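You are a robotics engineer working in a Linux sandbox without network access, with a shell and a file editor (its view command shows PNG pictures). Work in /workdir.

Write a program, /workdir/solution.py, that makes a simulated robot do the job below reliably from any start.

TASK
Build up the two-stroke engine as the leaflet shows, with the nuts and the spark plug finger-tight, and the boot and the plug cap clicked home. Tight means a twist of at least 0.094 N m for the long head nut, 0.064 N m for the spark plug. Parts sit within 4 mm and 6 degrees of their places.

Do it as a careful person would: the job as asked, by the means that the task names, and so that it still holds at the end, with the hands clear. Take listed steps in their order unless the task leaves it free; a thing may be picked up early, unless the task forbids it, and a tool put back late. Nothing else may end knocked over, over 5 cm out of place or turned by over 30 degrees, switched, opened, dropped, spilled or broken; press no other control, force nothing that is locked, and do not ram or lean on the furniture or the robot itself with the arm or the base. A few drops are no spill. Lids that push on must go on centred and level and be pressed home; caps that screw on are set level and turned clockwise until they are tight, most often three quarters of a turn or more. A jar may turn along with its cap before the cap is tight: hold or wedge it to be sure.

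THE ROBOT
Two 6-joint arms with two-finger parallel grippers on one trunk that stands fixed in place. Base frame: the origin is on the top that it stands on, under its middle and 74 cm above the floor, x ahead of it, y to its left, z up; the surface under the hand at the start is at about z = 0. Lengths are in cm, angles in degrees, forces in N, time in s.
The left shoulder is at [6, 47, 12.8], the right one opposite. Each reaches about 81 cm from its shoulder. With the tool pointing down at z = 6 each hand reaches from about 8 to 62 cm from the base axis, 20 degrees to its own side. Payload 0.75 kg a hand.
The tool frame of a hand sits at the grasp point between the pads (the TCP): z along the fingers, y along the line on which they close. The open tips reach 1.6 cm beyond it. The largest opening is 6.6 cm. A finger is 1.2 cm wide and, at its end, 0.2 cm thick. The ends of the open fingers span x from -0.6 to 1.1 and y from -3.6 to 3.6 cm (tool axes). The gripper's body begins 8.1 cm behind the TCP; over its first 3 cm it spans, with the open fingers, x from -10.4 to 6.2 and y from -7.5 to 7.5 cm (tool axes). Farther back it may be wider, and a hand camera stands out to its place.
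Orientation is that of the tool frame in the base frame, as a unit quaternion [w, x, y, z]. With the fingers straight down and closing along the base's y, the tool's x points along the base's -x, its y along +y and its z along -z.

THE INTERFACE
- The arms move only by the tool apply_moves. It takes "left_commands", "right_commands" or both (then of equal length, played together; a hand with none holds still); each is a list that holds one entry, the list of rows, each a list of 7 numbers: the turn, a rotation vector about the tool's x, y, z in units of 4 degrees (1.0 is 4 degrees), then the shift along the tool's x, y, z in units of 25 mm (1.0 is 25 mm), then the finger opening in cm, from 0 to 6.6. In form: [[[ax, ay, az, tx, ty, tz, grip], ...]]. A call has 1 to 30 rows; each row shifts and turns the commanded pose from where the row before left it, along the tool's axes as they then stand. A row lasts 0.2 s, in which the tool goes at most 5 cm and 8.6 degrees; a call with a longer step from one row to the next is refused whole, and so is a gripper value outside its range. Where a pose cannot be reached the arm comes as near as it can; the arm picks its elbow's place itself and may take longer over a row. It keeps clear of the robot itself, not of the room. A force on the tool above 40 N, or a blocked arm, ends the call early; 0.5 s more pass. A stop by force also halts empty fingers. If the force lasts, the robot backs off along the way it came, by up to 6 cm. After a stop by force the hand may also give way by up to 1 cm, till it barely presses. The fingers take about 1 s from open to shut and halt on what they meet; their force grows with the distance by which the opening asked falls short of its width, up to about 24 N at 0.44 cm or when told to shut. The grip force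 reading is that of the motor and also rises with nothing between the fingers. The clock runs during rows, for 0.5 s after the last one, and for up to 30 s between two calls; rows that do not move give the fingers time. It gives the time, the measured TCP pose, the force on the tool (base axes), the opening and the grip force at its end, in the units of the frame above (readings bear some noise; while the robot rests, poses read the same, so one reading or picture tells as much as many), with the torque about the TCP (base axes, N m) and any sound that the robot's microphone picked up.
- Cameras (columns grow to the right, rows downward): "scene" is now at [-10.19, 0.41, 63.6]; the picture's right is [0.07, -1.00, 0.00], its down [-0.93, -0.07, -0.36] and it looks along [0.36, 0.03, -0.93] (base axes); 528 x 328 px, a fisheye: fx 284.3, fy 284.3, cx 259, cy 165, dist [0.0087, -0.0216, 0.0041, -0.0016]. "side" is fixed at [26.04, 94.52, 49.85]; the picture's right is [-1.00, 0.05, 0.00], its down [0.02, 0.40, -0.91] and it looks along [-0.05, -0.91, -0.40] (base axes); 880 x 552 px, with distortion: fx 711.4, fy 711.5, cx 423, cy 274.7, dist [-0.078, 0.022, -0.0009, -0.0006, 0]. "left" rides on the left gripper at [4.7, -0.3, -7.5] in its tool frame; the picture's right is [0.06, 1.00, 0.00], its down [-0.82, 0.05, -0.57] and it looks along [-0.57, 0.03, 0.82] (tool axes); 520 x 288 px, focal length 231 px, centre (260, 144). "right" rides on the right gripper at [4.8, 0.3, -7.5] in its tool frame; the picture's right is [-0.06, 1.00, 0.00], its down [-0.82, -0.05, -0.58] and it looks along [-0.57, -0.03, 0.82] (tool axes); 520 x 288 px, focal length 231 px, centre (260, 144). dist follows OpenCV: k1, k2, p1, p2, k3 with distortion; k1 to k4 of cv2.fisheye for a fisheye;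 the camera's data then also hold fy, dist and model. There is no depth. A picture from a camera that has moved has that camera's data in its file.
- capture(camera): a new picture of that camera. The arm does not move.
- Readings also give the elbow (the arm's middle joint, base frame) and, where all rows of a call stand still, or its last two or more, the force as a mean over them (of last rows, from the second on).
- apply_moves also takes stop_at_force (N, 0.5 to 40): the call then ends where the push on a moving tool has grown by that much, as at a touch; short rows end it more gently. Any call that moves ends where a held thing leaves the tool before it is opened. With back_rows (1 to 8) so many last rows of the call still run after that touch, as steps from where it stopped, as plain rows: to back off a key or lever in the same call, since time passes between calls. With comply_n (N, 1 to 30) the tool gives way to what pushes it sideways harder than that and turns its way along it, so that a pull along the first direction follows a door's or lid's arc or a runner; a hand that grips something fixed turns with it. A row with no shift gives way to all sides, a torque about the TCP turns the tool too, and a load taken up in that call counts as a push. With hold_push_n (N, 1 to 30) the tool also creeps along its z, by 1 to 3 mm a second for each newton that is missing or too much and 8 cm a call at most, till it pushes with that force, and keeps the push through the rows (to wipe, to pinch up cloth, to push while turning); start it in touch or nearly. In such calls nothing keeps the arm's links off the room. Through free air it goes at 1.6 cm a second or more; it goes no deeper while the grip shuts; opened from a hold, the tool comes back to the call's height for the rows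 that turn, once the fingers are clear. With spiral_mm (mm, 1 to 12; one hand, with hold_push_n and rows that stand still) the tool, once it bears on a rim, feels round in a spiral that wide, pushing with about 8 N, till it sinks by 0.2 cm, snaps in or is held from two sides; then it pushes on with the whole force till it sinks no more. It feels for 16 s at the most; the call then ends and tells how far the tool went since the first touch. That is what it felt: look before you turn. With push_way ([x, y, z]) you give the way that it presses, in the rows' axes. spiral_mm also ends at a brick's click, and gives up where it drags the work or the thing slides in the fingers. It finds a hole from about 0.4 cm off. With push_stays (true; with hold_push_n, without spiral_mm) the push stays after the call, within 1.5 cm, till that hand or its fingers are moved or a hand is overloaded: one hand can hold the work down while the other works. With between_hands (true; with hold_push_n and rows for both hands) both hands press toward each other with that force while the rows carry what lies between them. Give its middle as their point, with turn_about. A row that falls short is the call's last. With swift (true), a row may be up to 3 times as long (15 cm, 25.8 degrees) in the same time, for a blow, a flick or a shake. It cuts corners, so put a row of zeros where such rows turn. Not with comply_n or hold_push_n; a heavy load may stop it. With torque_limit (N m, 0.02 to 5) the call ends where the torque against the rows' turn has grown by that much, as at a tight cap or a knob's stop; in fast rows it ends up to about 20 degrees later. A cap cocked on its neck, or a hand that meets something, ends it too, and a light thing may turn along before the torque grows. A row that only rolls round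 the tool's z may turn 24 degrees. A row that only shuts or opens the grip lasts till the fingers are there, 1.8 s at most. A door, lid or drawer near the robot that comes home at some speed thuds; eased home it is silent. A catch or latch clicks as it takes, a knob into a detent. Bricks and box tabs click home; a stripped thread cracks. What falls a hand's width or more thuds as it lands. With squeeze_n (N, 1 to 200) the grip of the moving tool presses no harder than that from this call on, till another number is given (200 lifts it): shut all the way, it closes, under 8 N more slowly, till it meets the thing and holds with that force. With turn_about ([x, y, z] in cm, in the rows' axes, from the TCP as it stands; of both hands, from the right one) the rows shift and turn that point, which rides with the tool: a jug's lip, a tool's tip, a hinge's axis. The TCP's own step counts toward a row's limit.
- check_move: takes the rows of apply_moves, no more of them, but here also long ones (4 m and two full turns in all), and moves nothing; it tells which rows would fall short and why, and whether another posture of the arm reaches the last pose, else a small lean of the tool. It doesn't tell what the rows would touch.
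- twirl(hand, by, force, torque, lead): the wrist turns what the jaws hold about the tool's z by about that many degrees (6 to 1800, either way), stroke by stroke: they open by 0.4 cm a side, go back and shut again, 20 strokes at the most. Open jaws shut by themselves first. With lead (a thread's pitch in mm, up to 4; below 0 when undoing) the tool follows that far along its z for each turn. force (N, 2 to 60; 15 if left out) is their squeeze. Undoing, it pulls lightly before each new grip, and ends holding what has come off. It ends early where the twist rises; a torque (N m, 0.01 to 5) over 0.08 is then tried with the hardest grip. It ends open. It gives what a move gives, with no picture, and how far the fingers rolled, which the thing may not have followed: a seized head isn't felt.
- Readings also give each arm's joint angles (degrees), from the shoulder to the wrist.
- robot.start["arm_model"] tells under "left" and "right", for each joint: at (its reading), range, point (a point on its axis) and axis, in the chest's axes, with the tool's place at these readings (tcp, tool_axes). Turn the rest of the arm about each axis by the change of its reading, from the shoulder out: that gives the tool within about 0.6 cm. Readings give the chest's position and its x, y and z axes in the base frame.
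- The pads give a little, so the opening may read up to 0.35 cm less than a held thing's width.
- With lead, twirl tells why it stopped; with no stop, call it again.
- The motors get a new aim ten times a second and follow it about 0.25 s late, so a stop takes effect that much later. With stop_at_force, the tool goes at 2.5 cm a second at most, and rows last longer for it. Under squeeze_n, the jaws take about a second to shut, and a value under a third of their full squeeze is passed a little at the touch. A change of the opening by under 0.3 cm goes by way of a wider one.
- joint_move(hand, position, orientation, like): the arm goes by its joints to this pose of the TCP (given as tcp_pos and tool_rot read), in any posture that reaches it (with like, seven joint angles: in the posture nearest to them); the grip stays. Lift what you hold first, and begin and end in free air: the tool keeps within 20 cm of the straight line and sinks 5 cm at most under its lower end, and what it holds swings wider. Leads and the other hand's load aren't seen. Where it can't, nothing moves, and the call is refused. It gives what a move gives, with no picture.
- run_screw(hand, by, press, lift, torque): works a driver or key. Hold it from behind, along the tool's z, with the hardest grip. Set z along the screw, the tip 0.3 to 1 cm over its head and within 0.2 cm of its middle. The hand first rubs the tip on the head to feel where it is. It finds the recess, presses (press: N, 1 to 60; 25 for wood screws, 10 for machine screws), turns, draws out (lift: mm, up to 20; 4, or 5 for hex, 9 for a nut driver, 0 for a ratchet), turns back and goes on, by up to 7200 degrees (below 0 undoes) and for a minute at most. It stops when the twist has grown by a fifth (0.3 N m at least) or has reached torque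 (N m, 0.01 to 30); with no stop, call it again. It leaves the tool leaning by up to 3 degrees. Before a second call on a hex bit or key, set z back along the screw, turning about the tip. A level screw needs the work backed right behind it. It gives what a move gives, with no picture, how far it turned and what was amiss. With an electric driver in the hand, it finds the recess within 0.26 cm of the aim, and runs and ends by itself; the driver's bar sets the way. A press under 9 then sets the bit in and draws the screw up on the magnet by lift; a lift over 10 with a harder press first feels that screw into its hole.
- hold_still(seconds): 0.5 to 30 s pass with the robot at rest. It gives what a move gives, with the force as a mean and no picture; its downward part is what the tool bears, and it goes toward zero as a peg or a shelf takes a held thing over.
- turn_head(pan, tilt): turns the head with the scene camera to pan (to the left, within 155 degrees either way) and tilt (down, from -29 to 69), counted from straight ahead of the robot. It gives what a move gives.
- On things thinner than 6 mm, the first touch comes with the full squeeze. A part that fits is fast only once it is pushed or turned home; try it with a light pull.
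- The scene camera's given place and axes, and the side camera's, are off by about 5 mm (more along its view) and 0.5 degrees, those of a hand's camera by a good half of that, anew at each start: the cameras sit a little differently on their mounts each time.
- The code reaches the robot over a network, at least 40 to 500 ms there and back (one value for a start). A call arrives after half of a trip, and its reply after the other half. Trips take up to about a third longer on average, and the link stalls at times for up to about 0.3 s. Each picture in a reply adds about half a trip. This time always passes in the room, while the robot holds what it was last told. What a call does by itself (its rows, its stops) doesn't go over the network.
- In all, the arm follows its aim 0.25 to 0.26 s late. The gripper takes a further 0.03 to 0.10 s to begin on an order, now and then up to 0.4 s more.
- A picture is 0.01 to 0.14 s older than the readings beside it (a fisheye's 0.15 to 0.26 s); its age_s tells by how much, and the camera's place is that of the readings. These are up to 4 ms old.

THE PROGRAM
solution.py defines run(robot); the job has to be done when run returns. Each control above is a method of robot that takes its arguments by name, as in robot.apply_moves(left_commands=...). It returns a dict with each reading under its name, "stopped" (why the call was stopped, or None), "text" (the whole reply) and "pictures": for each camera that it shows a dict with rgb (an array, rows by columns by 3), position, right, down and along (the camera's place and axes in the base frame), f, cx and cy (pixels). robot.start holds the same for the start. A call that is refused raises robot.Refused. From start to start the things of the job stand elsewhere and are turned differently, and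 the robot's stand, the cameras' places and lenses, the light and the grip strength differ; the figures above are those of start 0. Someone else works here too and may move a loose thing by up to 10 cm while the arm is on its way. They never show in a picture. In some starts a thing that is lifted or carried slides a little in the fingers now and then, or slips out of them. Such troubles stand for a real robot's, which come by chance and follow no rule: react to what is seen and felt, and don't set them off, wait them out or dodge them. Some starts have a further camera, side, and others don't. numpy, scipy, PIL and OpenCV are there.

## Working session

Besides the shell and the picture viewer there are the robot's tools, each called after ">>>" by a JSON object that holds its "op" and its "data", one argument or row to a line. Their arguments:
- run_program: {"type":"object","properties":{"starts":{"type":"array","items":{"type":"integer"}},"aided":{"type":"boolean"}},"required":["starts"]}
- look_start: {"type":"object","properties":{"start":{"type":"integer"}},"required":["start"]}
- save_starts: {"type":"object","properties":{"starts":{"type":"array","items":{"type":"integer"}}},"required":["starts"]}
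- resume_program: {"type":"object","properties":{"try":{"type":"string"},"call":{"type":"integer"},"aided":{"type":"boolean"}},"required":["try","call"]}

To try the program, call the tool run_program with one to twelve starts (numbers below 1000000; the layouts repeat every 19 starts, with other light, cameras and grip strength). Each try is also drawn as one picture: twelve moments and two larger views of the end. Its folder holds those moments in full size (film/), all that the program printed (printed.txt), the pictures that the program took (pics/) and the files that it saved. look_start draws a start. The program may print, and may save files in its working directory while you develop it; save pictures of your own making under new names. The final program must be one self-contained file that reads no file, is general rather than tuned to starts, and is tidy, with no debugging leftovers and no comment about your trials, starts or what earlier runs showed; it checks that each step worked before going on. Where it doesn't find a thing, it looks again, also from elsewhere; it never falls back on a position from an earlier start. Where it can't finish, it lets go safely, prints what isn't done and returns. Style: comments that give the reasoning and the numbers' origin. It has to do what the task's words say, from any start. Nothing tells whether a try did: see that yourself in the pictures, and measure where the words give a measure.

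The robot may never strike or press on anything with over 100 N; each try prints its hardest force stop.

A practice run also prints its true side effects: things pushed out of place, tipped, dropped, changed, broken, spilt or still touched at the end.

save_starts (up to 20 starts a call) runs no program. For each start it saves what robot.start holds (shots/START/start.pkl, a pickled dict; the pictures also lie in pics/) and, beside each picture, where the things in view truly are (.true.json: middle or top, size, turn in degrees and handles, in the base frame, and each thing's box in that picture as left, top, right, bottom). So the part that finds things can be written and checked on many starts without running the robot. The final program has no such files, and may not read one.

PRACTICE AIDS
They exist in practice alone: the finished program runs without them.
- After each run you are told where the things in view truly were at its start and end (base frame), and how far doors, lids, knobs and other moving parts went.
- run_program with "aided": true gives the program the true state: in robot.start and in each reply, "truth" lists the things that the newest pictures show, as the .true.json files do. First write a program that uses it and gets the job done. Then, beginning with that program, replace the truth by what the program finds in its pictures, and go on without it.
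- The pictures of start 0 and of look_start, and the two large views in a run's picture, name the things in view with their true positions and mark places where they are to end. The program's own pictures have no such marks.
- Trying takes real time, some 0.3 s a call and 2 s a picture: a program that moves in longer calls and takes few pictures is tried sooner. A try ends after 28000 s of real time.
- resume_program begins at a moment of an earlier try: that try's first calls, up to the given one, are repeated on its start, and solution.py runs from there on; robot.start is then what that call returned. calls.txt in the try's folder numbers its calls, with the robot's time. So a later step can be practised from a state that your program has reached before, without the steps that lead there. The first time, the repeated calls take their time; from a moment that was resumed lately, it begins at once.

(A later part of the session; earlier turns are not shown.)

```bash
cd /workdir; cat src/b_vision.py src/c_things.py
```

```text
# ======================================================================================
# Fitting shapes to pictures by their edges.
# ======================================================================================

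def sample(image, uv):
    """Bilinear values of a float32 image at uv (any leading shape); 0 outside it."""
    flat = uv.reshape(-1, 2).astype(np.float32)
    rows = -(-len(flat) // 1024)
    grid = np.resize(flat, (rows, 1024, 2))
    values = cv2.remap(image, grid, None, cv2.INTER_LINEAR)
    return values.reshape(rows * 1024, -1)[:len(flat)].reshape(*uv.shape[:-1], -1)


class View:
    """One picture, with its lens, its camera's pose T and its edge maps."""

    def __init__(self, picture):
        self.rgb = picture["rgb"]
        self.size = np.array(self.rgb.shape[1::-1])
        self.f = np.array([picture["f"], picture.get("fy", picture["f"])])
        self.centre = np.array([picture["cx"], picture["cy"]]) - 0.5
        self.fisheye = picture["dist"] if picture.get("model") == "fisheye" else None
        u, _, vt = np.linalg.svd(np.array([picture["right"], picture["down"], picture["along"]]).T)
        self.T = pose(picture["position"], u @ vt)
        self.on_bench, self.fingers, self.scores = None, [], {}    # filled in when it is studied
        # The root lifts the dark parts' edges; dividing by the mean takes out the exposure.
        self.tone = np.sqrt(self.rgb.astype(np.float32) + 6)
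        self.tone *= 10 / self.tone.mean()
        smooth = cv2.GaussianBlur(self.tone, (0, 0), 0.6)
        self.gx, self.gy = (cv2.Scharr(smooth, -1, *d, scale=1 / 32) for d in ((1, 0), (0, 1)))
        # Each pixel's edge direction as a doubled angle, of length 1 at a strong edge. Summed
        # along a model's edges this rewards agreement and comes to nothing on mere clutter.
        xx, xy, yy = ((a * b).mean(2) for a, b in ((self.gx, self.gx), (self.gx, self.gy), (self.gy, self.gy)))
        self.grain = {0: np.dstack([xx - yy, 2 * xy]) / (xx + yy + 0.25 ** 2)[..., None]}

    def pixels(self, x, y, z):
        if self.fisheye is None:
            scale = 1 / np.maximum(z, 0.01)
        else:
            r = np.hypot(x, y) + 1e-9
            a = np.arctan2(r, z)
            scale = a * np.polyval([*self.fisheye[::-1], 1], a * a) / r
        return [c * scale * float(f) + float(centre) for c, f, centre in zip((x, y), self.f, self.centre)]

    def project(self, Q):
        """Pixels of points given in the camera's frame."""
        return np.stack(self.pixels(Q[..., 0], Q[..., 1], Q[..., 2]), -1)

    def rays(self, uv):
        """Unit rays through pixels, in the camera's frame."""
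        n = (np.asarray(uv, float) - self.centre) / self.f
        if self.fisheye is not None:
            r = np.maximum(np.linalg.norm(n, axis=-1, keepdims=True), 1e-9)
            a = r
            for _ in range(5):
                a = r / np.polyval([*self.fisheye[::-1], 1], a * a)
            n = n / r * np.tan(np.minimum(a, 1.5))
        return unit(np.concatenate([n, np.ones_like(n[..., :1])], -1))

    def inside(self, uv, border=2):
        return ((uv > border) & (uv < self.size - 1 - border)).all(-1)

    def cover(self, shape, T):
        """The pixels that a shape covers, given its pose in the camera's frame."""
        mask = np.zeros(self.size[::-1], np.uint8)
        for solid in shape.solids:
            Q = place(T, solid.points)
            if self.fisheye is not None or Q[:, 2].min() < 1:
                Q = place(T, solid.skin(1.5))
            if Q[:, 2].max() > 1:
                cv2.fillConvexPoly(mask, cv2.convexHull(np.int32(8 * self.project(Q[Q[:, 2] > 1]))), 1, shift=3)
        return mask

    def agreement(self, u, v, du, dv, blur=0):
        """How well the picture's edges at u, v run in the directions du, dv, from -1 to 1."""
        if blur not in self.grain:
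            self.grain[blur] = cv2.GaussianBlur(self.grain[0], (0, 0), blur)
        e = cv2.remap(self.grain[blur], u.astype(np.float32), v.astype(np.float32), cv2.INTER_LINEAR)
        return (e[..., 0] * (dv * dv - du * du) - e[..., 1] * 2 * du * dv) / (du * du + dv * dv + 1e-9)

    def nearest_edges(self, uv, normal, reach):
        """Along each normal, the offset in pixels to the likeliest edge within reach, and its weight."""
        t = np.arange(-np.ceil(reach * 2 + 1), np.ceil(reach * 2 + 1) + 1) / 2
        at = uv[:, None] + normal[:, None] * t[:, None]
        gx, gy = sample(self.gx, at), sample(self.gy, at)
        nx, ny = normal[:, None, :1], normal[:, None, 1:]
        across = np.sqrt(((gx * nx + gy * ny) ** 2).mean(2))
        along = np.sqrt(((gy * nx - gx * ny) ** 2).mean(2))
        before, here, after = across[:, :-2], across[:, 1:-1], across[:, 2:]
        clean = np.maximum(here - 1.5 * along[:, 1:-1], 0)
        merit = (here > before) * (here >= after) * clean / (clean + 0.5) * np.exp(-(t[1:-1] / reach) ** 2)
        best = np.arange(len(uv)), merit.argmax(1)
        peak = 0.25 * (before - after)[best] / np.minimum((before + after - 2 * here)[best], -1e-6)
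        weight = (merit[best] > 0) * clean[best] ** 2 / (clean[best] ** 2 + 0.2 ** 2)
        return t[1:-1][best[1]] + np.clip(peak, -0.5, 0.5), weight


class Outline:
    """The edges of a shape that show in a view, given its pose T and those of the things that
    may hide it (pairs of shape and pose), all in the camera's frame."""

    def __init__(self, view, shape, T, others=(), limit=1500):
        self.view = view
        eye = inv(T)[:3, 3]
        k = shape.facing(eye)
        k = k[shape.length[k] > 0]
        Q = place(T, shape.edge[k])
        k = k[(Q[:, 2] > 1) & view.inside(view.project(Q))]
        sparse = max(1, len(k) // (3 * limit))
        k = k[::sparse]
        # An edge counts as hidden by what lies over 0.6 mm in front of it.
        rays = shape.edge[k] - eye
        k = k[shape.entry(eye, rays)[0] > 1 - 0.06 / length(rays)]
        for other, To in others:
            back = inv(To)
            rays = place(T, shape.edge[k]) @ back[:3, :3].T
            k = k[other.entry(back[:3, 3], rays)[0] > 1 - 0.15 / length(rays)]
        stride = 1 + len(k) // limit
        self.index = k = k[::stride]
        self.points, self.tangent = shape.edge[k], shape.tangent[k]
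        # Each sample's weight is the number of pixels of edge that it stands for.
        self.weight = self.seen(T)[3] * shape.length[k] * stride * sparse

    def seen(self, T):
        """Points in the camera's frame, pixels, normals and pixels per cm."""
        Q = place(T, self.points)
        uv = self.view.project(Q)
        d = (self.view.project(Q + 0.01 * self.tangent @ T[:3, :3].T) - uv) / 0.01
        return Q, uv, unit(d[:, ::-1] * (1, -1)), length(d)

    def score(self, T, blur=0):
        """The share of the outline that the picture bears out at the pose or poses T."""
        if not len(self.points):
            return np.zeros(T.shape[:-2])
        rows = np.float32(T.reshape(-1, 4, 4).transpose(1, 0, 2)[:3])
        (u, v), (u1, v1) = (self.view.pixels(*(rows @ np.float32(np.vstack([p.T, np.ones(len(p))]))))
                            for p in (self.points, self.points + 0.05 * self.tangent))
        shares = self.view.agreement(u, v, u1 - u, v1 - v, blur) @ self.weight / (self.weight.sum() + 10)
        return shares.reshape(T.shape[:-2])

    def misfit(self, T, reach):
        """Offsets to the picture's edges, their weights, and their change with a nudge of T."""
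        if not len(self.points):
            return np.zeros(0), np.zeros(0), np.zeros((0, 6))
        Q, uv, normal, _ = self.seen(T)
        gap, weight = self.view.nearest_edges(uv, normal, reach)
        by_shift = np.stack([((self.view.project(Q + 1e-3 * a) - uv) * normal).sum(1) / 1e-3 for a in np.eye(3)], 1)
        by_turn = np.radians(np.cross(Q - T[:3, 3], by_shift))
        # Neighbouring pixels err together: 6 px of edge count as one measure, good to 0.5 px.
        return gap, weight * self.weight / (6 * 0.5 ** 2), np.hstack([by_shift, by_turn])


class Outlines:
    """The outlines of one shape in several views; here the poses are in the base frame."""

    def __init__(self, views, shape, T, others, limit):
        self.each = []
        for view in views:
            C = inv(view.T)
            self.each.append((C, Outline(view, shape, C @ T, view.fingers + [(s, C @ To) for s, To in others], limit)))
        self.shares = np.sqrt([outline.weight.sum() + 1e-6 for _, outline in self.each])

    def score(self, T, blur=0):
        return np.average([outline.score(C @ T, blur) for C, outline in self.each], 0, self.shares)

    def misfit(self, T, reach):
        gaps, weights, changes = zip(*(outline.misfit(C @ T, reach) for C, outline in self.each))
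        changes = [J @ np.kron(np.eye(2), C[:3, :3]) for J, (C, _) in zip(changes, self.each)]
        return np.concatenate(gaps), np.concatenate(weights), np.vstack(changes)


def refine(outline, T, d, information, reaches):
    """Robust least squares for the nudge d that lays T's outline on the picture's edges, when
    it is believed beforehand to be zero with that information. Returns d and its information."""
    for reach in reaches:
        gap, weight, J = outline.misfit(nudged(T, d), reach)
        step = np.zeros(6)
        for _ in range(4):
            w = weight / (1 + ((gap - J @ step) / (0.35 * reach)) ** 2) ** 2
            H = information + J.T @ (J * w[:, None])
            step = np.linalg.solve(H, J.T @ (w * gap) - information @ d)
        d = d + step
    return d, H


def slight(T, T0):
    """offset(T, T0) for poses that hardly differ."""
    D = T[:3, :3] @ T0[:3, :3].T
    return np.r_[T[:3, 3] - T0[:3, 3], np.degrees([D[2, 1], D[0, 2], D[1, 0]])]


def many_nudged(T, d):
    out = np.tile(T, (len(d), 1, 1))
    out[:, :3, :3] = Rotation.from_rotvec(d[:, 3:], degrees=True).as_matrix() @ T[:3, :3]
    out[:, :3, 3] += d[:, :3]
    return out


def search(score, covariance, count=1200, keep=4, blurs=(3, 2, 1.2, 0.7)):
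    """The best few of many random nudges, bred over rounds on ever sharper edge maps.
    score(nudges, blur) rates them; they are drawn from the given covariance."""
    rng = np.random.default_rng(0)
    root = np.linalg.cholesky(covariance + 1e-10 * np.eye(len(covariance)))
    z = 1.2 * rng.normal(size=(count, len(root)))
    z[0] = 0
    for i, blur in enumerate(blurs):
        merit = score(z @ root.T, blur)
        order = np.argsort(-merit * np.exp(-0.015 * (z * z).sum(1)))
        if i == len(blurs) - 1:
            return z[order[:keep]] @ root.T
        best = z[order[:count // 40]]
        z = np.vstack([best, np.repeat(best, 20, 0) + 0.45 * 0.55 ** i * rng.normal(size=(20 * len(best), len(root)))])


# ======================================================================================
# The things, measured from close pictures. A part's frame has its origin under its middle and
# the base frame's axes when the part sits in its place; the engine's is on the table under the bore.
# ======================================================================================

STUDS = [(2.1, 2.5), (-2.1, -2.5), (2.1, -2.5), (-2.1, 2.5)]    # crosswise, the order for the nuts
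MAT_LOW, MAT_HIGH = np.array([-12, -38, 0]), np.array([14, 38, 0.9])
DECK, STUD_TOP, INLET = 11.2, 22.05, (0, 8.4, 8.57)


def crankcase():
    case = dict(paint="grey", axis=0, sides=32)
    solids = [box(-6.5, 6.5, -11, 11, 0.9, 1.58, "blue"), box(-2.94, 2.94, -3.5, 3.5, 8, DECK, "grey"),
              rod(4.44, -3.55, 3.55, at=(0, 6.16), **case), rod(3.82, -5.52, -3.68, at=(0, 6.16), **case),
              rod(2.86, -3.2, 3.2, at=(-7.18, 4.96), **case), rod(1.91, 12.37, 15.9, "grey", sides=32),
              rod(2.07, DECK - 0.1, DECK + 0.01, "grey", sides=32),
              rod(0.8, DECK, 12.4, "grey", edged=False), rod(1.2, 3.5, 5.6, at=(0, 6.16), edged=False, **case)]
    # The inlet block is four walls round the pocket's floor.
    solids += [box(x0, x1, y0, y1, 1.58, top, "grey") for x0, x1, y0, y1, top in (
        (-2.36, 2.36, 3, 7.08, INLET[2]), (-2.36, 2.36, 9.73, 10.77, INLET[2]), (-1.53, 1.53, 7.08, 9.73, 5.9),
        (-2.36, -1.53, 7.08, 9.73, INLET[2]), (1.53, 2.36, 7.08, 9.73, INLET[2]))]
    solids += [rod(0.28, DECK, STUD_TOP, "grey", at, sides=16) for at in STUDS]
    solids += [rod(0.64, 1.58, 2.07, "grey", (x, y), sides=12) for x in (-5.2, 5.2) for y in (-9.7, 9.7)]
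    return Shape(solids, 0.2)


def bench():
    """The mat, and on it the crankcase's stops and the wooden holders and pegs."""
    solids = [box(*np.c_[MAT_LOW, MAT_HIGH].flat, "mat"), rod(1.3, 0.9, 2.3, "wood", (6.5, -29), bores=[(6.5, -29, 0.7)]),
              rod(0.45, 0.9, 1.25, "wood", (6.5, -34.5), sides=12)]
    for s in (-1, 1):
        solids += [box(6.62 * s, 8.07 * s, -5, 5, 0.9, 1.55, "wood"), box(-3.5, 3.5, 11.13 * s, 12.6 * s, 0.9, 1.55, "wood"),
                   box(-7.7, -4.3, 20 + 1.5 * s, 20 + 2.1 * s, 0.9, 3.4, "wood")]
        solids += [box(x - 1.05, x + 1.05, 30 + 2.4 * s, 30 + 3.2 * s, 0.9, 1.9, "wood") for x in (-6, 5.5)]
    for y in (-17.5, -22.5, -27.5, -32.5):
        solids += [rod(r, 0.9, top, "wood", (x, y), sides=12) for r, top, x in ((0.5, 1.8, -7.5), (0.24, 2.2, -7.5), (0.22, 1.25, -1.5))]
    return Shape(solids, 0.3)


def leaflet():
    """An A3 card that leans back by 30 degrees on its stand; its origin is at the lower edge."""
    face = [(x, y, z) for y in (-21.2, 21.2) for x, z in ((0, 0.18), (15.24, 26.3), (15.26, 26.29), (0.02, 0.17))]
    return Shape([Solid(face, "grey"), box(0.3, 17, -21.2, 21.2, 0, 0.2, "grey", edged=False),
                  Solid([(x, y, z) for y in (-19, 19) for x, z in ((0.5, 0.1), (17, 0.1), (13, 21))], "grey", edged=False)], 0.4)


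def holes(bore, stud):
    return [(0, 0, bore)] + [(x, y, stud) for x, y in STUDS]


def barrel():
    def stub(r, y0, y1):
        return Solid([(x, y, z) for x, z in ring(r, 24, 0, 2.03) for y in (y0, y1)], "grey")
    solids = [plate(5.8, 6.8, 0.6, 6.2, 6.6, "grey", bores=holes(2.02, 0.36)), plate(5.8, 6.8, 0.6, 0, 0.6, "grey"),
              stub(1.29, -3, -6.23), stub(1.53, -6.23, -6.8)]
    for i in range(6):
        fin = plate(5.8, 10.4, 0.9, 5.38 - 0.84 * i, 5.68 - 0.84 * i, "grey")
        # The three lower fins stop short of the exhaust stub.
        solids.append(fin if i < 3 else Solid(fin.points + np.outer(fin.points[:, 1] < 0, 1.8 * Y), "grey"))
    return Shape(solids + [box(-2.4, 2.4, -2.9, 2.9, 0.3, 6.15, "grey", edged=False)], 0.2)


def head():
    bores = holes(0.72, 0.37)
    solids = [plate(5.75, 10.35, 0.75, 0, 1.1, "grey"), rod(1.14, 1.1, 2.8, "grey", bores=bores[:1])]
    solids += [rod(0.8, 1.1, 2.8, "grey", bore[:2], bores=[bore]) for bore in bores[1:]]
    fins = [(-2.72, 2.72, y) for y in (1.35, 3.69, 4.34, 4.98)] + [(-1.4, 1.4, 2.5), (0.9, 2.72, 0.45), (-2.72, -0.9, 0.45)]
    return Shape(solids + [box(x0, x1, s * y - 0.12, s * y + 0.12, 1.1, 2.7, "grey") for x0, x1, y in fins for s in (-1, 1)], 0.2)


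def reed():
    wedge = [(1.37 * x, half * y, z) for x in (-1, 1) for y in (-1, 1) for half, z in ((1.12, 2.47), (1.12, 1.72), (0.2, 0))]
    return Shape([box(-2.17, 2.17, -2.24, 2.24, 2.47, 3.52, "blue"), Solid(wedge, "blue"),
                  lathe([(1.03, 3.52), (1.03, 4.6), (0.83, 4.8)], "blue")], 0.15)


def boot():
    return Shape([rod(1.6, 0, 3.2, "grey", bores=[(0, 0, 1.15)]), rod(1.68, 0.38, 1.12, "grey", bores=[(0, 0, 1.6)])], 0.15)


def plug():
    return Shape([rod(0.62, 0, 1.1, "grey"), rod(0.94, 1.1, 1.35, "grey"), rod(0.76, 1.35, 1.6, "grey"),
                  rod(0.91, 1.6, 2.7, "grey", sides=6), rod(0.54, 2.7, 5.72, "grey"), rod(0.26, 5.72, 6.65, "grey", sides=16)], 0.1)


def cap():
    dome = [(0.92 * np.cos(a), 4.35 + np.sin(a)) for a in np.radians([0, 25, 50, 75])]
    return Shape([lathe([(0.92, 0)] + dome, "red")], 0.1)


def finger(side):
    """A finger in the tool's frame with the jaws shut. Its pad toes in by 6 degrees, so that the
    tip pinches first. Only the long edges near the tip are sharp enough to fit."""
    def section(z):
        return [(x, side * y, z) for x in (-0.11 - 0.36 * (1.6 - z), 0.87 + 0.197 * (1.6 - z))
                for y in (-0.018 + 0.1007 * (1.6 - z), 0.15 + 0.4515 * (1.6 - z))]
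    shape = Shape([Solid(section(1.6) + section(-3.2), "grey"),
                   box(-2.6, 2.65, 0.4 * side, 2.9 * side, -6.2, -4.2, "grey", edged=False),
                   Solid(section(-3.1) + section(-4.5), "grey", edged=False)], 0.1)
    x, y, z = np.abs(shape.edge[:, 0] - 0.38), np.abs(shape.edge[:, 1]), shape.edge[:, 2]
    outer = y > 0.1 + 0.3 * (1.6 - z)
    shape.length = shape.length * (z > -2.2) * ((z > 1.55) | (x > 0.4) & (outer == (shape.edge[:, 0] > 0.38)))
    return shape


TABLE = np.array([39, 59])    # how far the table surely goes on from the engine
CRANKCASE, BENCH, LEAFLET, FINGERS = crankcase(), bench(), leaflet(), {side: finger(side) for side in (-1, 1)}
HOLDERS = Shape(BENCH.solids[1:], 5)
SHAPES = {"reed block": reed(), "boot": boot(), "barrel": barrel(), "head": head(), "spark plug": plug(), "plug cap": cap(),
          "green gasket": Shape([plate(5.8, 7.0, 0.6, 0, 0.16, "green", bores=holes(2.12, 0.41))], 0.15),
          "copper gasket": Shape([plate(5.8, 6.6, 0.6, 0, 0.16, "copper", bores=holes(2.12, 0.41))], 0.15),
          "washer": Shape([rod(0.745, 0, 0.28, "brass", sides=32, bores=[(0, 0, 0.34)])], 0.08),
          "nut": Shape([rod(0.745, 0, 2.2, "grey", sides=6, bores=[(0, 0, 0.32)]),
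                        lathe([(0.745, 2.2), (0.66, 2.28)], "grey", sides=6)], 0.08)}
WEIGHTS = {"barrel": 4.0, "head": 2.0, "reed block": 0.4, "spark plug": 0.4}    # N; the others are slight
```

```bash
cd /workdir; cat src/d_belief.py src/e_arm.py
```

```text
# ======================================================================================
# What is known: one Kalman filter over the things' poses and the arms' and cameras' errors.
# ======================================================================================

def spread(shift, tilt, rise=None, yaw=None):
    """The covariance of a nudge from its deviations; those along and about z may differ."""
    return np.diag([shift, shift, shift if rise is None else rise, tilt, tilt, tilt if yaw is None else yaw]) ** 2.0


class Unknown:
    """A pose, or six joint angles, with its six rows in the filter."""

    def __init__(self, belief, value, covariance):
        self.belief, self.rows = belief, np.arange(6) + len(belief.covariance)
        belief.covariance = np.pad(belief.covariance, (0, 6))
        belief.unknowns.append(self)
        self.reset(value, covariance)

    @property
    def covariance(self):
        return self.belief.covariance[np.ix_(self.rows, self.rows)]

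    def reset(self, value, covariance):
        self.value = value
        self.loosen(covariance, keep=0)

    def loosen(self, covariance, keep=1.0):
        """Add doubt, after scaling the old error by keep."""
        self.belief.covariance[self.rows] *= keep
        self.belief.covariance[:, self.rows] *= keep
        self.belief.covariance[np.ix_(self.rows, self.rows)] += covariance

    def shifted(self, d):
        return self.value + d if self.value.ndim == 1 else nudged(self.value, d)


class Belief:
    def __init__(self):
        self.unknowns, self.covariance = [], np.zeros((0, 0))

    def linear(self, chain, unknowns):
        """The pose chain(), its change with the unknowns that it depends on, and its covariance."""
        T, J = chain(), np.zeros((6, len(self.covariance)))
        for unknown in unknowns:
            value = unknown.value
            for row, d in zip(unknown.rows, 1e-4 * np.eye(6)):
                unknown.value = unknown.shifted(d)
                J[:, row] = slight(chain(), T) / 1e-4
                unknown.value = value
        return T, J, J @ self.covariance @ J.T

    def learn(self, chain, unknowns, d, H):
        """Take in a fit which found chain() to be nudged by d, with the information H in all."""
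        T0, J, covariance = self.linear(chain, unknowns)
        gained, values = H - np.linalg.inv(covariance), [u.value for u in self.unknowns]
        change, reached = np.zeros(len(self.covariance)), np.zeros(6)
        # The first errors are some degrees, too much for one linear step.
        for _ in range(1 + 2 * (np.abs(d).max() > 0.3)):
            if change.any():
                T, J, covariance = self.linear(chain, unknowns)
                reached = offset(T, T0)
            gain = self.covariance @ J.T @ np.linalg.inv(np.eye(6) + gained @ covariance)
            change = gain @ (H @ d - gained @ (reached - J @ change))
            for unknown, value in zip(self.unknowns, values):
                unknown.value = value
                unknown.value = unknown.shifted(change[unknown.rows])
        self.covariance = self.covariance - gain @ gained @ J @ self.covariance
        self.covariance = (self.covariance + self.covariance.T) / 2


class Thing(Unknown):
    """A thing with its pose: in the base frame, or in the tool's frame while a hand holds it."""

    def __init__(self, belief, name, shape, T, covariance):
        super().__init__(belief, T, covariance)
        self.name, self.shape, self.hand, self.built_in = name, shape, None, False
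        self.weight = WEIGHTS.get(name, 0.1)

    @property
    def T(self):
        return self.hand.tool() @ self.value if self.hand else self.value

    @property
    def middle(self):
        return place(self.T, self.shape.middle)


# ======================================================================================
# An arm. Its joints stick, so it is steered joint by joint, each aim leading by the friction.
# ======================================================================================

# From the arm's model: shoulder to elbow (set off by CROOK degrees), on to the wrist, on to the TCP.
UPPER_ARM, CROOK, FOREARM, HAND = 30.594, 11.31, 30.0, 20.0
# The joints' ranges, less a margin and less the stretched elbow and straight wrist.
JOINT_LOW, JOINT_HIGH = np.array([[-170, -99, 28, -168, 12, -169], [170, 66, 170, 168, 122, 169]])
DOWN = np.diag([-1.0, 1, -1])
WIDE = 6.6
PINCH = np.array([0.38, 0, 1.2])    # the middle of the pads' tips, in the tool's frame
STIFFNESS = np.array([3.6, 3.6, 3.2, 0.45, 0.55, 0.31])    # N m for a degree that a joint trails its aim
JITTER = np.array([0.07, 0.09, 0.11, 0.13, 0.13, 0.1])    # degrees by which a joint's short move misses
# What a joint's aim must lead it by, in degrees: four shares of the arm's weight that the motors
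# don't bear, six pulls that change with the posture, and six frictions. Each arm learns its own.
DRAG = np.r_[0.2, 0.55, 0.4, -0.08, np.zeros(6), 0.28, 0.45, 0.42, 0.15, 0.15, 0.28]
DRAG_SPREAD = np.r_[0.15, 0.2, 0.15, 0.08, np.full(6, 0.2), 0.08, 0.12, 0.12, 0.07, 0.07, 0.07]


def about(axis, degrees):
    """Rotation matrices about one axis for any number of angles."""
    K = np.cross(np.eye(3), axis)
    a = np.radians(degrees)[..., None, None]
    return np.eye(3) + np.sin(a) * K + (1 - np.cos(a)) * (K @ K)


def forward(shoulder, q):
    """The tool's poses and the elbow's places for joint angles q (..., 6)."""
    waist = about(Z, q[..., 0])
    elbow = shoulder + UPPER_ARM * (waist @ about(Y, q[..., 1] + CROOK))[..., 2]
    forearm = waist @ about(Y, q[..., 1] + q[..., 2])
    T = np.tile(np.eye(4), (*q.shape[:-1], 1, 1))
    T[..., :3, :3] = forearm @ about(Z, q[..., 3]) @ about(Y, q[..., 4]) @ about(Z, q[..., 5])
    T[..., :3, 3] = elbow + FOREARM * forearm[..., 2] + HAND * T[..., :3, 2]
    return T, elbow


def inverse(shoulder, T):
    """Joint angles, elbow up, for the tool's poses T (..., 4, 4); out of reach it is stretched."""
    def arc(y, x):
        return np.degrees(np.arctan2(y, x))

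    def corner(side, other, opposite):
        return np.degrees(np.arccos(np.clip((side ** 2 + other ** 2 - opposite ** 2) / (2 * side * other), -1, 1)))
    x, y, z = np.moveaxis(T[..., :3, 3] - HAND * T[..., :3, 2] - shoulder, -1, 0)
    reach, lean = np.sqrt(x * x + y * y + z * z), arc(np.hypot(x, y), z)
    upper, fore = lean - corner(UPPER_ARM, reach, FOREARM) - CROOK, lean + corner(FOREARM, reach, UPPER_ARM)
    M = np.swapaxes(about(Z, arc(y, x)) @ about(Y, fore), -1, -2) @ T[..., :3, :3]
    return np.stack([arc(y, x), upper, fore - upper, arc(M[..., 1, 2], M[..., 0, 2]),
                     arc(np.hypot(M[..., 0, 2], M[..., 1, 2]), M[..., 2, 2]), arc(M[..., 2, 1], -M[..., 2, 0])], -1)


def leeway(q):
    """Degrees to the nearest joint's limit; below zero the angles cannot be taken up."""
    return np.minimum(q - JOINT_LOW, JOINT_HIGH - q).min(-1)


def read_pose(reply, side):
    w, x, y, z = reply[side + "_tool_rot"]
    return pose(reply[side + "_tcp_pos"], Rotation.from_quat([x, y, z, w]).as_matrix())


class Arm:
    def __init__(self, robot, side, belief):
        self.robot, self.side, self.load = robot, side, None
        self.shoulder = np.array([6, 47 if side == "left" else -47, 12.8])
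        self.parking = pose((24, self.shoulder[1], 31), DOWN)    # above everything, out of the other's way
        # The true hand is off its readings by a constant error in each joint, a shift of the
        # base, and a small rest that changes with the posture. The camera sits a little off, too.
        self.errors = Unknown(belief, np.zeros(6), 1.8 ** 2 * np.eye(6))
        self.base = Unknown(belief, np.eye(4), spread(0.25, 0.03))
        self.rest = Unknown(belief, np.zeros(6), spread(0.05, 0.12))
        self.lens = View(robot.start["pictures"][side])
        self.mount = Unknown(belief, inv(read_pose(robot.start, side)) @ self.lens.T, spread(0.3, 0.35))
        self.unknowns = [self.errors, self.base, self.rest, self.mount]
        self.drag, self.drag_doubt = DRAG.copy(), np.diag(DRAG_SPREAD ** 2)
        self.q, self.grip = None, WIDE
        self.note(robot.start)
        self.aim, self.adrift = self.q, True

    def note(self, reply):
        """Take the joint angles from a reply; the TCP's reading is the finer one and trims them."""
        self.reply, self.width = reply, reply[self.side + "_grip_width"]
        self.force, self.torque = (np.array(reply[self.side + key]) for key in ("_wrist_force", "_ft_torque"))
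        q = np.delete(reply[self.side + "_joint angles"], 2)
        if self.side == "left":
            q = q * (-1, 1, 1, -1, 1, -1)
        T = forward(self.shoulder, q)[0]
        weights = 1 / np.array([0.015] * 3 + [0.06] * 3)
        J, gap = self.jacobian(q, np.zeros(3)) * weights[:, None], offset(read_pose(reply, self.side), T) * weights
        q = q + np.linalg.solve(J.T @ J + np.eye(6) / 0.04 ** 2, J.T @ gap)
        if self.q is not None:
            keep = np.exp(-length(q - self.q) / 25)
            self.rest.value = self.rest.value * keep
            self.rest.loosen((1 - keep ** 2) * spread(0.05, 0.12), keep)
            keep = np.r_[np.ones(4), np.full(6, 0.99 * keep ** 0.4), np.ones(6)]
            self.drag = self.drag * keep
            self.drag_doubt = self.drag_doubt * np.outer(keep, keep) + np.diag((1 - keep ** 2) * DRAG_SPREAD ** 2)
        self.q = q

    def jacobian(self, q, point):
        """The nudge of a point of the tool for one degree of each joint."""
        T = forward(self.shoulder, q + np.vstack([np.zeros(6), 1e-4 * np.eye(6)]))[0] @ pose(point)
        return np.array([slight(moved, T[0]) for moved in T[1:]]).T / 1e-4

    def tool(self):
        """The true pose of the tool, as far as it is known."""
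        return nudged(self.base.value @ forward(self.shoulder, self.q + self.errors.value)[0], self.rest.value)

    def camera(self):
        return self.tool() @ self.mount.value

    def joints(self, T):
        """The readings at which the tool truly has the pose or poses T."""
        T = np.array(T)
        T[..., :3, 3] -= self.rest.value[:3]
        T[..., :3, :3] = turn(-self.rest.value[3:]) @ T[..., :3, :3]
        return inverse(self.shoulder, inv(self.base.value) @ T) - self.errors.value

    def send(self, aims, **options):
        """Play one row for each aim, more where a step is too long. False if it was cut short."""
        rows, longest = [], np.array([4.6, 8]) * (3 if options.get("swift") else 1)
        for aim in aims:
            for parts in itertools.count(1):
                T = forward(self.shoulder, np.linspace(self.aim, aim, parts + 1))[0]
                steps = [(step[:3, 3], rotvec(step)) for step in np.linalg.inv(T[:-1]) @ T[1:]]
                if (length(steps) < longest).all():
                    break
            rows += [[*map(float, spin / 4), *map(float, shift / 2.5), float(self.grip)] for shift, spin in steps]
            self.aim = aim
        for i in range(0, len(rows), 30):
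            reply = self.robot.apply_moves(**{self.side + "_commands": [rows[i:i + 30]]}, **options)
            self.note(reply)
            if reply["stopped"] or "short" in reply["text"]:
                # The robot has put its aim somewhere near the hand, we don't know just where.
                self.aim, self.adrift = self.q, True
                return False
        return True

    def sync(self):
        """In free air, a joint move to where the hand is makes its aim known again."""
        T = forward(self.shoulder, self.q)[0]
        x, y, z, w = Rotation.from_matrix(T[:3, :3]).as_quat()
        self.aim, self.adrift = self.q, False
        self.note(self.robot.joint_move(hand=self.side, position=T[:3, 3].tolist(), orientation=[w, x, y, z]))

    def drag_terms(self, q, way):
        """The factors of the drag's entries for each joint, at q and moving that way (-1, 0 or 1)."""
        T, elbow = forward(self.shoulder, q + np.vstack([np.zeros(6), 1e-3 * np.eye(6)]))
        heights = np.c_[elbow[:, 2] / 30, (T[:, 2, 3] - HAND * T[:, 2, 2]) / 30, T[:, 2, 2], T[:, 2, 0]]
        levers = (heights[1:] - heights[0]) / np.radians(1e-3)
        levers[:3, 2:] *= STIFFNESS[4] / STIFFNESS[1]
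        return np.c_[levers, np.eye(6), np.diag(way)]

    def lead(self, q, way=np.zeros(6), push=np.zeros(6)):
        """How far the aims must lead q for the hand to bear its load and give a push (N and N m)."""
        wrench = np.r_[(push[:3] + (self.load.weight if self.load else 0) * Z) * np.degrees(0.01), push[3:]]
        return self.drag_terms(q, way) @ self.drag + wrench @ self.jacobian(q, PINCH) / STIFFNESS

    def follow(self, path, push=None, **options):
        """Take the joints through path, a row for each entry, and end with no lead for friction
        left, so that they do not creep on. With no push it is free air, where a miss teaches the drag."""
        steps = np.diff(path, axis=0, prepend=[self.q])
        ways = np.sign(steps) * (np.abs(steps) > 0.003)
        wrench = np.zeros(6) if push is None else np.asarray(push, float)
        aims = [q + self.lead(q, way, wrench) for q, way in zip(path, ways)]
        done = self.send([*aims, aims[-1], path[-1] + self.lead(path[-1], push=wrench)], **options)
        if done and push is None:
            moved = ways[-1] != 0
            A, miss = self.drag_terms(self.q, ways[-1])[moved], (aims[-1] - self.q - self.lead(self.q, ways[-1]))[moved]
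            gain = self.drag_doubt @ A.T @ np.linalg.inv(A @ self.drag_doubt @ A.T + 0.15 ** 2 * np.eye(len(A)))
            self.drag, self.drag_doubt = self.drag + gain @ np.clip(miss, -0.7, 0.7), self.drag_doubt - gain @ A @ self.drag_doubt
        return done

    def line(self, T, speed=1.0, **options):
        """Move the tool straight to T by speed cm a row, slowing at the end."""
        here = self.tool()
        d = offset(T, here)
        count = 1 + int(1.5 * max(length(d[:3]), length(d[3:]) / 4) / speed)
        shares = np.sin(np.linspace(0, np.pi / 2, count + 1)[1:])
        return self.follow(self.joints(many_nudged(here, np.outer(shares, d))), **options)

    def gap(self, T, point):
        return offset(T @ pose(point), self.tool() @ pose(point))

    def step(self, T, point, tolerance, **options):
        """Move a point of the tool, and its axes, toward where they are in T. tolerance holds six
        lengths and angles that count alike. Every joint that moves ends a little off, so only those
        move that are expected to do more good than harm. False if there are none."""
        gap = self.gap(T, point) / tolerance
        J = self.jacobian(self.q + self.errors.value, point) / np.array(tolerance)[:, None]
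        best, change = gap @ gap - 0.5, None
        for chosen in list(itertools.product((0, 1), repeat=6))[1:]:
            turns = np.linalg.lstsq(J * chosen, gap, rcond=None)[0]
            loss = ((gap - J @ turns) ** 2).sum() + ((JITTER * J * chosen) ** 2).sum()
            if loss < best:
                best, change = loss, turns * chosen
        return change is not None and self.follow([self.q + 0.6 * change, self.q + change], **options)

    def settle(self, T, point, tolerance, tries=6):
        """Take steps till the point is within tolerance or none would help. Returns the gap left."""
        for _ in range(tries):
            if np.abs(self.gap(T, point) / tolerance).max() < 1 or not self.step(T, point, tolerance):
                break
        return self.gap(T, point)

    def jaws(self, opening, **options):
        self.grip = float(np.clip(opening, 0, WIDE))
        return self.send([self.aim] * 2, **options)
```

```bash
cd /workdir; cat src/f_scene.py src/g_finding.py
```

```text
# ======================================================================================
# The scene: looking at the things, and moving a hand among them without touching any.
# ======================================================================================

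def hand_points():
    """Points on the gripper and a finger, each with the radius that covers the gaps between them."""
    def cover(solid, spacing, radius):
        points = solid.skin(spacing)
        return np.c_[points, np.full(len(points), radius)]
    body = [box(-1.8, 2.1, -7.6, 7.6, -10.3, -7.9, "grey"), box(-3.6, 3.2, -2.3, 2.3, -14, -9, "grey"),
            box(-11, -4, -2.7, 2.7, -14, -11.5, "grey"), box(-9.6, -7, -2.7, 2.7, -11.5, -9.9, "grey"),
            box(-3, 3, -3, 3, -22, -14, "grey")]
    body = [cover(solid, 1.6, 0.8) for solid in body] + [cover(box(2.5, 6.1, -0.9, 0.9, -9.2, -7.2, "grey"), 0.7, 0.3)]
    fine, coarse = cover(FINGERS[1].solids[0], 0.3, 0.1), cover(FINGERS[1].solids[0], 0.8, 0.3)
    return np.vstack(body), np.vstack([fine[fine[:, 2] > -0.2], coarse[coarse[:, 2] <= -0.2],
                                       cover(box(-2.5, 2.5, 0.6, 2.7, -7.5, -4.2, "grey"), 1.1, 0.5)])


BODY_POINTS, FINGER_POINTS = hand_points()
# The robot's own fixed parts: the head's mast on its foot, and each arm's base with its box behind.
MAST = Shape([rod(5.3, 0, 7, "grey", edged=False), Solid([(x - 0.16 * z, y, z) for z in (5, 50) for x, y in ring(3)], "grey")], 5)
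ARM_BASE = Shape([rod(11.4, 0, 1.5, "grey", sides=8, phase=22.5), rod(7, 0, 8, "grey"), rod(5, 8, 15, "grey"), box(-20, 0, -4.5, 4.5, 0, 5, "grey")], 5)


class Room:
    """The obstacles for one arm at one moment, leaving out some things and, if alone, the other arm."""

    def __init__(self, scene, arm, without=(), alone=False):
        self.arm, self.bench = arm, inv(scene.bench.T)
        other = scene.other(arm)
        clouds = [place(t.T, t.shape.skin(0.8 if t.shape is LEAFLET else 0.3)) for t in scene.things
                  if t not in (scene.bench, arm.load, *without)]
        wood = BENCH.skin(0.3)
        clouds += [place(scene.bench.T, wood[wood[:, 2] > 1]), MAST.skin(1.0)]
        clouds += [ARM_BASE.skin(1.0) + a.shoulder * (1, 1, 0) for a in (arm, other)]
        self.tree = cKDTree(np.vstack(clouds))
        self.other = cKDTree(self.points(other, other.q[None], other.width, None)[0][0] + 1000 * alone * Z)

    @staticmethod
    def points(arm, q, opening, load):
        """Points on the forearm, the hand and what it holds (a shape and its pose), with their radii."""
        finger = FINGER_POINTS + (0, opening / 2, 0, 0)
        local = [BODY_POINTS, finger, finger * (1, -1, 1, 1)]
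        if load:
            skin = place(load[1], load[0].skin(0.7))
            local.append(np.c_[skin, np.full(len(skin), 0.2)])
        local = np.vstack(local)
        T, elbow = forward(arm.shoulder, q + arm.errors.value)
        wrist = T[:, :3, 3] - HAND * T[:, :3, 2]
        forearm = elbow[:, None] + (wrist - elbow)[:, None] * np.linspace(0, 1, 13)[:, None]
        points = np.concatenate([local[:, :3] @ np.swapaxes(T[:, :3, :3], 1, 2) + T[:, None, :3, 3], forearm], 1)
        return place(arm.base.value, points), np.r_[local[:, 3], np.full(13, 3.8)]

    def clearance(self, q, opening, load=None, enough=2.5):
        """The gap between the arm and everything else at each of the joint angles q (n, 6)."""
        points, radii = self.points(self.arm, q, opening, load)
        gap = np.empty(points.shape[:2])
        for part, radius in ((slice(None, -13), 0.8), (slice(-13, None), 3.8)):
            gap[:, part] = self.tree.query(points[:, part], distance_upper_bound=enough + radius)[0]
        on_bench = place(self.bench, points)
        beside = np.maximum(np.maximum(MAT_LOW - on_bench, on_bench - MAT_HIGH)[..., :2].max(-1), 0)
        over_mat = on_bench[..., 2] - MAT_HIGH[2]
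        floor = np.minimum(on_bench[..., 2], np.where(beside > 0, np.hypot(beside, np.maximum(over_mat, 0)), over_mat))
        # Walls and doors may stand close beside and behind the robot, so it keeps over its table.
        walls = np.minimum(63 - np.abs(points[..., 1]), points[..., 0] + 22)
        gap = (np.minimum(np.minimum(gap, floor), walls) - radii).min(1)
        return np.minimum(np.minimum(gap, enough), self.other.query(points[:, ::5], distance_upper_bound=11)[0].min(1) - 8)

    def route(self, goal, margin):
        """Corners of a way in joint space to goal that keeps the margin, or None. Near its two
        ends it may come as close as they are. It tries straight, then over the top, then at random."""
        arm, rng = self.arm, np.random.default_rng(1)
        load = arm.load and (arm.load.shape, arm.load.value)
        ends = np.array([arm.q, goal])
        gaps = self.clearance(ends, arm.width, load, margin)

        def free(a, b):
            q = np.linspace(a, b, 2 + int(travel(a, b) / max(margin, 1.5)))
            need = np.minimum(margin, (gaps - 0.25 + 0.2 * np.maximum(travel(q[:, None], ends) - 7, 0)).min(1))
            return all((self.clearance(q[i::4], arm.width, load, margin) >= need[i::4]).all() for i in range(min(4, len(q))))

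        def raised(q, height):
            T = forward(arm.shoulder, q)[0]
            higher = inverse(arm.shoulder, pose(height * Z) @ T)
            return higher if leeway(higher) > 0 else np.clip(q - (0, 1.3 * height, 0, 0, 0, 0), JOINT_LOW, JOINT_HIGH)

        def shortened(way):
            if len(way) < 3:
                return way
            last = next(i for i in range(len(way) - 1, 0, -1) if i == 1 or free(way[0], way[i]))
            return way[:1] + shortened(way[last:])
        if free(*ends):
            return list(ends)
        trees = [[[q]] for q in ends]
        for attempt in range(400):
            mine, theirs = trees[attempt % 2], trees[1 - attempt % 2]
            if attempt < 8:
                way, target = mine[-1], raised(mine[0][0], 5 + 6 * (attempt // 2))
            else:
                target = ends[0] + rng.random() * (ends[1] - ends[0]) + rng.normal(size=6) * (20, 25, 25, 20, 20, 25) - (0, 15, 0, 0, 0, 0)
                target = np.clip(target, JOINT_LOW, JOINT_HIGH)
                way = min(mine, key=lambda w: travel(w[-1], target))
                target = way[-1] + (target - way[-1]) * min(1, 30 / travel(way[-1], target))
            if free(way[-1], target):
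                mine.append(way + [target])
                for meeting in sorted(theirs, key=lambda w: travel(w[-1], target))[:3]:
                    if free(target, meeting[-1]):
                        whole = mine[-1] + meeting[::-1]
                        return shortened(whole[::-1] if attempt % 2 else whole)
        return None


def travel(a, b):
    """About how many cm the hand moves between two sets of joint angles."""
    return length((a - b) * (0.9, 0.9, 0.7, 0.4, 0.45, 0.22))


class Scene:
    def __init__(self, robot):
        self.robot, self.belief, self.things = robot, Belief(), []
        self.arms = [Arm(robot, side, self.belief) for side in ("left", "right")]
        self.head = Unknown(self.belief, np.eye(4), spread(0.6, 0.5))    # the scene camera
        self.bench = self.crankcase = None
        self.margin = 5.0    # until the arms are calibrated

    def other(self, arm):
        return self.arms[arm is self.arms[0]]

    def add(self, name, shape, T, covariance):
        self.things.append(Thing(self.belief, name, shape, T, covariance))
        return self.things[-1]

    def floor(self, points):
        """The height of the mat or the table under the points."""
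        p = place(inv(self.bench.T), points)[..., :2]
        return self.bench.T[2, 3] + MAT_HIGH[2] * ((p > MAT_LOW[:2]) & (p < MAT_HIGH[:2])).all(-1)

    def go(self, arm, goal, speed=4.5):
        """Take the arm round the obstacles to the joint angles goal."""
        way = Room(self, arm).route(goal, self.margin) if leeway(goal) > -2 else None
        if way is None:
            raise Trouble(f"the {arm.side} arm finds no way")
        if arm.adrift:
            arm.sync()
        path = []
        for a, b in zip(way, way[1:]):
            # Speed up and slow down within about three rows.
            count = 3 + int(max(travel(a, b) / speed, np.abs(a - b).max() / (4 * speed)))
            pace = np.minimum(np.minimum(np.arange(count), np.arange(count)[::-1]) + 0.5, 2.5).cumsum()
            path += list(a + np.outer(pace / pace[-1], b - a))
        arm.follow(path, swift=True)

    def park(self, arm):
        if travel(arm.q, arm.joints(arm.parking)) > 3:
            self.go(arm, arm.joints(arm.parking))

    def overview(self):
        """A picture from the head, whose camera is off by about 5 mm and half a degree."""
        view = View(self.robot.capture(camera="scene")["pictures"]["scene"])
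        self.head.reset(view.T, spread(0.6, 0.5))
        return view

    def look(self, arm, first=(), fingers=False):
        """Take a picture with the hand's camera and learn from the known things in it.
        Returns the view, whose scores tell how well each thing was borne out."""
        view = View(self.robot.capture(camera=arm.side)["pictures"][arm.side])
        self.study(view, arm, first, fingers)
        return view

    def study(self, view, arm, first=(), fingers=False):
        """Fit the held part, the biggest things in the view, and those named. arm None: the head."""
        camera, errors = (arm.camera, arm.unknowns) if arm else (lambda: self.head.value, [self.head])
        held = [arm.load] if arm and arm.load else []

        def jaw(side):
            return inv(arm.mount.value) @ pose((0, side * arm.width / 2, 0))

        def seen(thing):
            return inv(arm.mount.value) @ thing.value if thing in held else inv(camera()) @ thing.T

        def size(thing):
            middle = place(seen(thing), thing.shape.middle)
            return thing.shape.radius / length(middle) * view.inside(view.project(middle), -60)

        def hiding(thing):
            return ([(FINGERS[side], jaw(side)) for side in FINGERS if arm]
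                    + [(t.shape, seen(t)) for t in self.things if t is not thing])
        for side in FINGERS if fingers else ():
            self.measure(view, FINGERS[side], lambda: jaw(side), [arm.mount], [])
        # Big, well-known things come first: they fix the camera for the small ones.
        rest = sorted((t for t in self.things if t not in (self.crankcase, self.bench, *held, *first)), key=size)
        landmarks = [self.crankcase, self.bench] + [t for t in rest[::-1][:4] if size(t) > 0.03]
        for thing in dict.fromkeys([*held, *landmarks, *first]):
            thing.loosen(spread(0.005, 0.01) * (thing is not self.bench))
            unknowns = [thing, arm.mount] if thing in held else [thing, *errors]
            view.scores[thing] = self.measure(view, thing.shape, lambda: seen(thing), unknowns, hiding(thing))
        view.T = camera()
        view.on_bench = inv(self.bench.T) @ view.T
        view.fingers = [(FINGERS[side], jaw(side)) for side in FINGERS if arm]

    def measure(self, view, shape, chain, unknowns, others):
        """Fit a shape whose pose in the camera's frame is chain(). Returns the share of its
        outline that was found; 0 if too little of it can be seen."""
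        outline = Outline(view, shape, chain(), others, 800)
        if outline.weight.sum() < 25:
            return 0.0
        T, _, covariance = self.belief.linear(chain, unknowns)
        information = np.linalg.inv(covariance)
        J = outline.misfit(T, 1)[2]
        doubt = np.sqrt(np.average(((J @ covariance) * J).sum(1), weights=outline.weight))    # in pixels
        if outline.weight.sum() < 20 * doubt:
            return 0.0
        starts = [np.zeros(6)]
        if doubt > 1:
            rough = Outline(view, shape, T, others, 150)
            starts += list(search(lambda d, blur: rough.score(many_nudged(T, d), blur), covariance, keep=3))
        fits = [refine(outline, T, d, information, (2.5, 2, 1.5)) for d in starts]
        d, H = max(fits, key=lambda fit: outline.score(nudged(T, fit[0])) - 0.004 * fit[0] @ information @ fit[0])
        if doubt > 1:
            outline = Outline(view, shape, nudged(T, d), others, 800)
            d, H = refine(outline, T, d, information, (2, 1.5, 1.5))
        score = float(outline.score(nudged(T, d)))
        if score > 0.25:
            self.belief.learn(chain, unknowns, d, H)
        return score


# ======================================================================================
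# Finding the engine, calibrating the arms on it, and looking over the table.
# ======================================================================================

def slid_to_fit(view, shape, T, span, step):
    """The pose that the view bears out best when T slides by up to span (x, y) and turns a little."""
    outline = Outline(view, shape, inv(view.T) @ T, limit=150)
    shifts = itertools.product(*(np.arange(-s, s + step / 2, step) for s in span), np.arange(-12, 13, 2))
    poses = many_nudged(T, np.array([(x, y, 0, 0, 0, yaw) for x, y, yaw in shifts]))
    scores = [outline.score(inv(view.T) @ some, 2) for some in np.array_split(poses, 20)]
    return poses[np.argmax(np.concatenate(scores))]


def find_engine(scene):
    """Find the mat with the crankcase on it, and the leaflet, in a picture from the head."""
    for pan, tilt in ((0, 58), (15, 50), (-15, 66)):
        scene.robot.turn_head(pan=pan, tilt=tilt)
        view, scene.things = scene.overview(), []
        T = slid_to_fit(view, BENCH, pose((28, 0, 0)), (18, 15), 1.0)
        scene.bench = scene.add("bench", BENCH, T, spread(1, 0.01, 0.01, 1.5))
        scene.measure(view, BENCH, lambda: inv(scene.head.value) @ scene.bench.T, [scene.bench, scene.head], [])
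        view.T = scene.head.value
        scene.crankcase = scene.add("crankcase", CRANKCASE, scene.bench.T, spread(0.5, 0.05, 0.02, 0.5))
        T = slid_to_fit(view, LEAFLET, scene.bench.T @ pose((22, 0, 0)), (8, 16), 1.0)
        leaflet = scene.add("leaflet", LEAFLET, T, spread(1, 0.1, 0.05, 2))
        scene.study(view, None, [leaflet])
        if min(view.scores[t] for t in scene.things) > 0.3:
            return view
    raise Trouble("the engine is not to be seen")


def viewpoint(target, heading, tilt, distance):
    """The tool's pose for a look at target. The line of sight is 26 degrees off the fingers,
    which puts the target just between their tips."""
    R = turn(heading * Z) @ turn(-tilt * Y) @ DOWN
    return pose(target - R @ (turn(-26 * Y) @ Z * distance + (4.75, 0, -7.5)), R)


def calibrate(scene, arm):
    """Look at the crankcase from postures that differ in every joint, which tells their errors apart."""
    target, views = place(scene.bench.T, 8 * Z), []
    heading = np.degrees(np.arctan2(*(target - arm.shoulder)[1::-1]))
    arm.grip = WIDE
    for aside, tilt, distance in ((0, 10, 34), (35, 10, 30), (-35, 10, 30), (10, 35, 26), (-140, -25, 28),
                                  (0, 25, 34), (70, 0, 32), (-70, 0, 32)):
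        q = arm.joints(viewpoint(target, heading + np.sign(heading) * aside, tilt, distance))
        if len(views) < 5 and leeway(q) > 0 and Room(scene, arm).clearance(q[None], WIDE)[0] > 2:
            scene.go(arm, q)
            view = scene.look(arm, fingers=True)
            views += [view] * (view.scores[scene.crankcase] > 0.25)
    if len(views) < 3:
        raise Trouble(f"the {arm.side} hand's camera does not make out the crankcase")
    return views


def table_points(scene, spacing):
    """Points just over the mat and the table, as far as the hands reach, that nothing known covers."""
    p = np.stack(np.meshgrid(np.arange(-4, 62, spacing), np.arange(-56, 56, spacing), [0.0], indexing="ij"), -1).reshape(-1, 3)
    p[:, 2] = scene.floor(p) + 0.5
    free = length(p[:, :2]) > 5.5
    for arm in scene.arms:
        free &= length((p - arm.shoulder)[:, :2]) > 9
    for thing in scene.things:
        if thing.shape in (CRANKCASE, LEAFLET):
            local = place(inv(thing.T), p)[:, :2]
            free &= ~((local > thing.shape.low[:2] + 0.5) & (local < thing.shape.high[:2] - 0.5)).all(1)
    return p, free


def sight_lines(scene, lens, camera, fingers, points, within, steep=0.55):
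    """The directions to those of the points that a camera has in plain view; zero for the others."""
    Q = place(inv(camera), points)
    clear = (Q[:, 2] > 1) & lens.inside(lens.project(Q), 12) & (length(Q) < within)
    tall = [(t.shape, inv(camera) @ t.T) for t in scene.things if t.built_in or t.shape in (CRANKCASE, LEAFLET)]
    for shape, T in fingers + tall + [(MAST, inv(camera))]:
        back = inv(T)
        clear[clear] = shape.entry(back[:3, 3], Q[clear] @ back[:3, :3].T)[0] > 0.99
    lines = unit(points - camera[:3, 3])
    return lines * (clear & (lines[:, 2] < -steep))[:, None]


def survey(scene, points, views=(), sides=3, distance=33, most=8, arms=None):
    """Take the pictures that add most, till the points have been seen from that many sides."""
    views, rng, taken = list(views), np.random.default_rng(len(scene.belief.unknowns) + len(views)), []
    seen = [sight_lines(scene, v, scene.bench.T @ v.on_bench, v.fingers, points, 1.5 * distance) for v in views]

    def new_side(lines, earlier):
        return lines.any(1) & np.all([(lines * other).sum(1) < 0.94 for other in earlier] or True, axis=0)
    count = np.sum([new_side(lines, seen[:i]) for i, lines in enumerate(seen)] or [np.zeros(len(points))], axis=0)
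    options = []
    for arm in arms or scene.arms:
        jaws = [(FINGERS[side], inv(arm.mount.value) @ pose((0, side * WIDE / 2, 0))) for side in FINGERS]
        tools = np.array([viewpoint(p, rng.uniform(0, 360), rng.uniform(-45, 20), distance)
                          for p in points[rng.integers(len(points), size=300)]])
        q, room = arm.joints(tools), Room(scene, arm, alone=True)
        options += [(arm, q[i], sight_lines(scene, arm.lens, tools[i] @ arm.mount.value, jaws, points, 1.5 * distance))
                    for i in np.nonzero(leeway(q) > 3)[0][:70] if room.clearance(q[i][None], WIDE, enough=3)[0] >= 2.5]
    while options and len(taken) < most:
        gains = np.array([new_side(lines, seen) @ (0.6 ** count * (count < sides)) for _, _, lines in options])
        efforts = np.array([80 + travel(arm.q, q) + travel(scene.other(arm).q, scene.other(arm).joints(scene.other(arm).parking))
                            for arm, q, _ in options])
        best = np.argmax(gains / efforts)
        if gains[best] < 0.025 * len(points):
            break
        arm, q, lines = options.pop(best)
        scene.park(scene.other(arm))
        arm.grip = WIDE
        scene.go(arm, q)
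        taken.append(scene.look(arm))
        count = count + new_side(lines, seen)
        seen.append(lines)
    return views + taken
```

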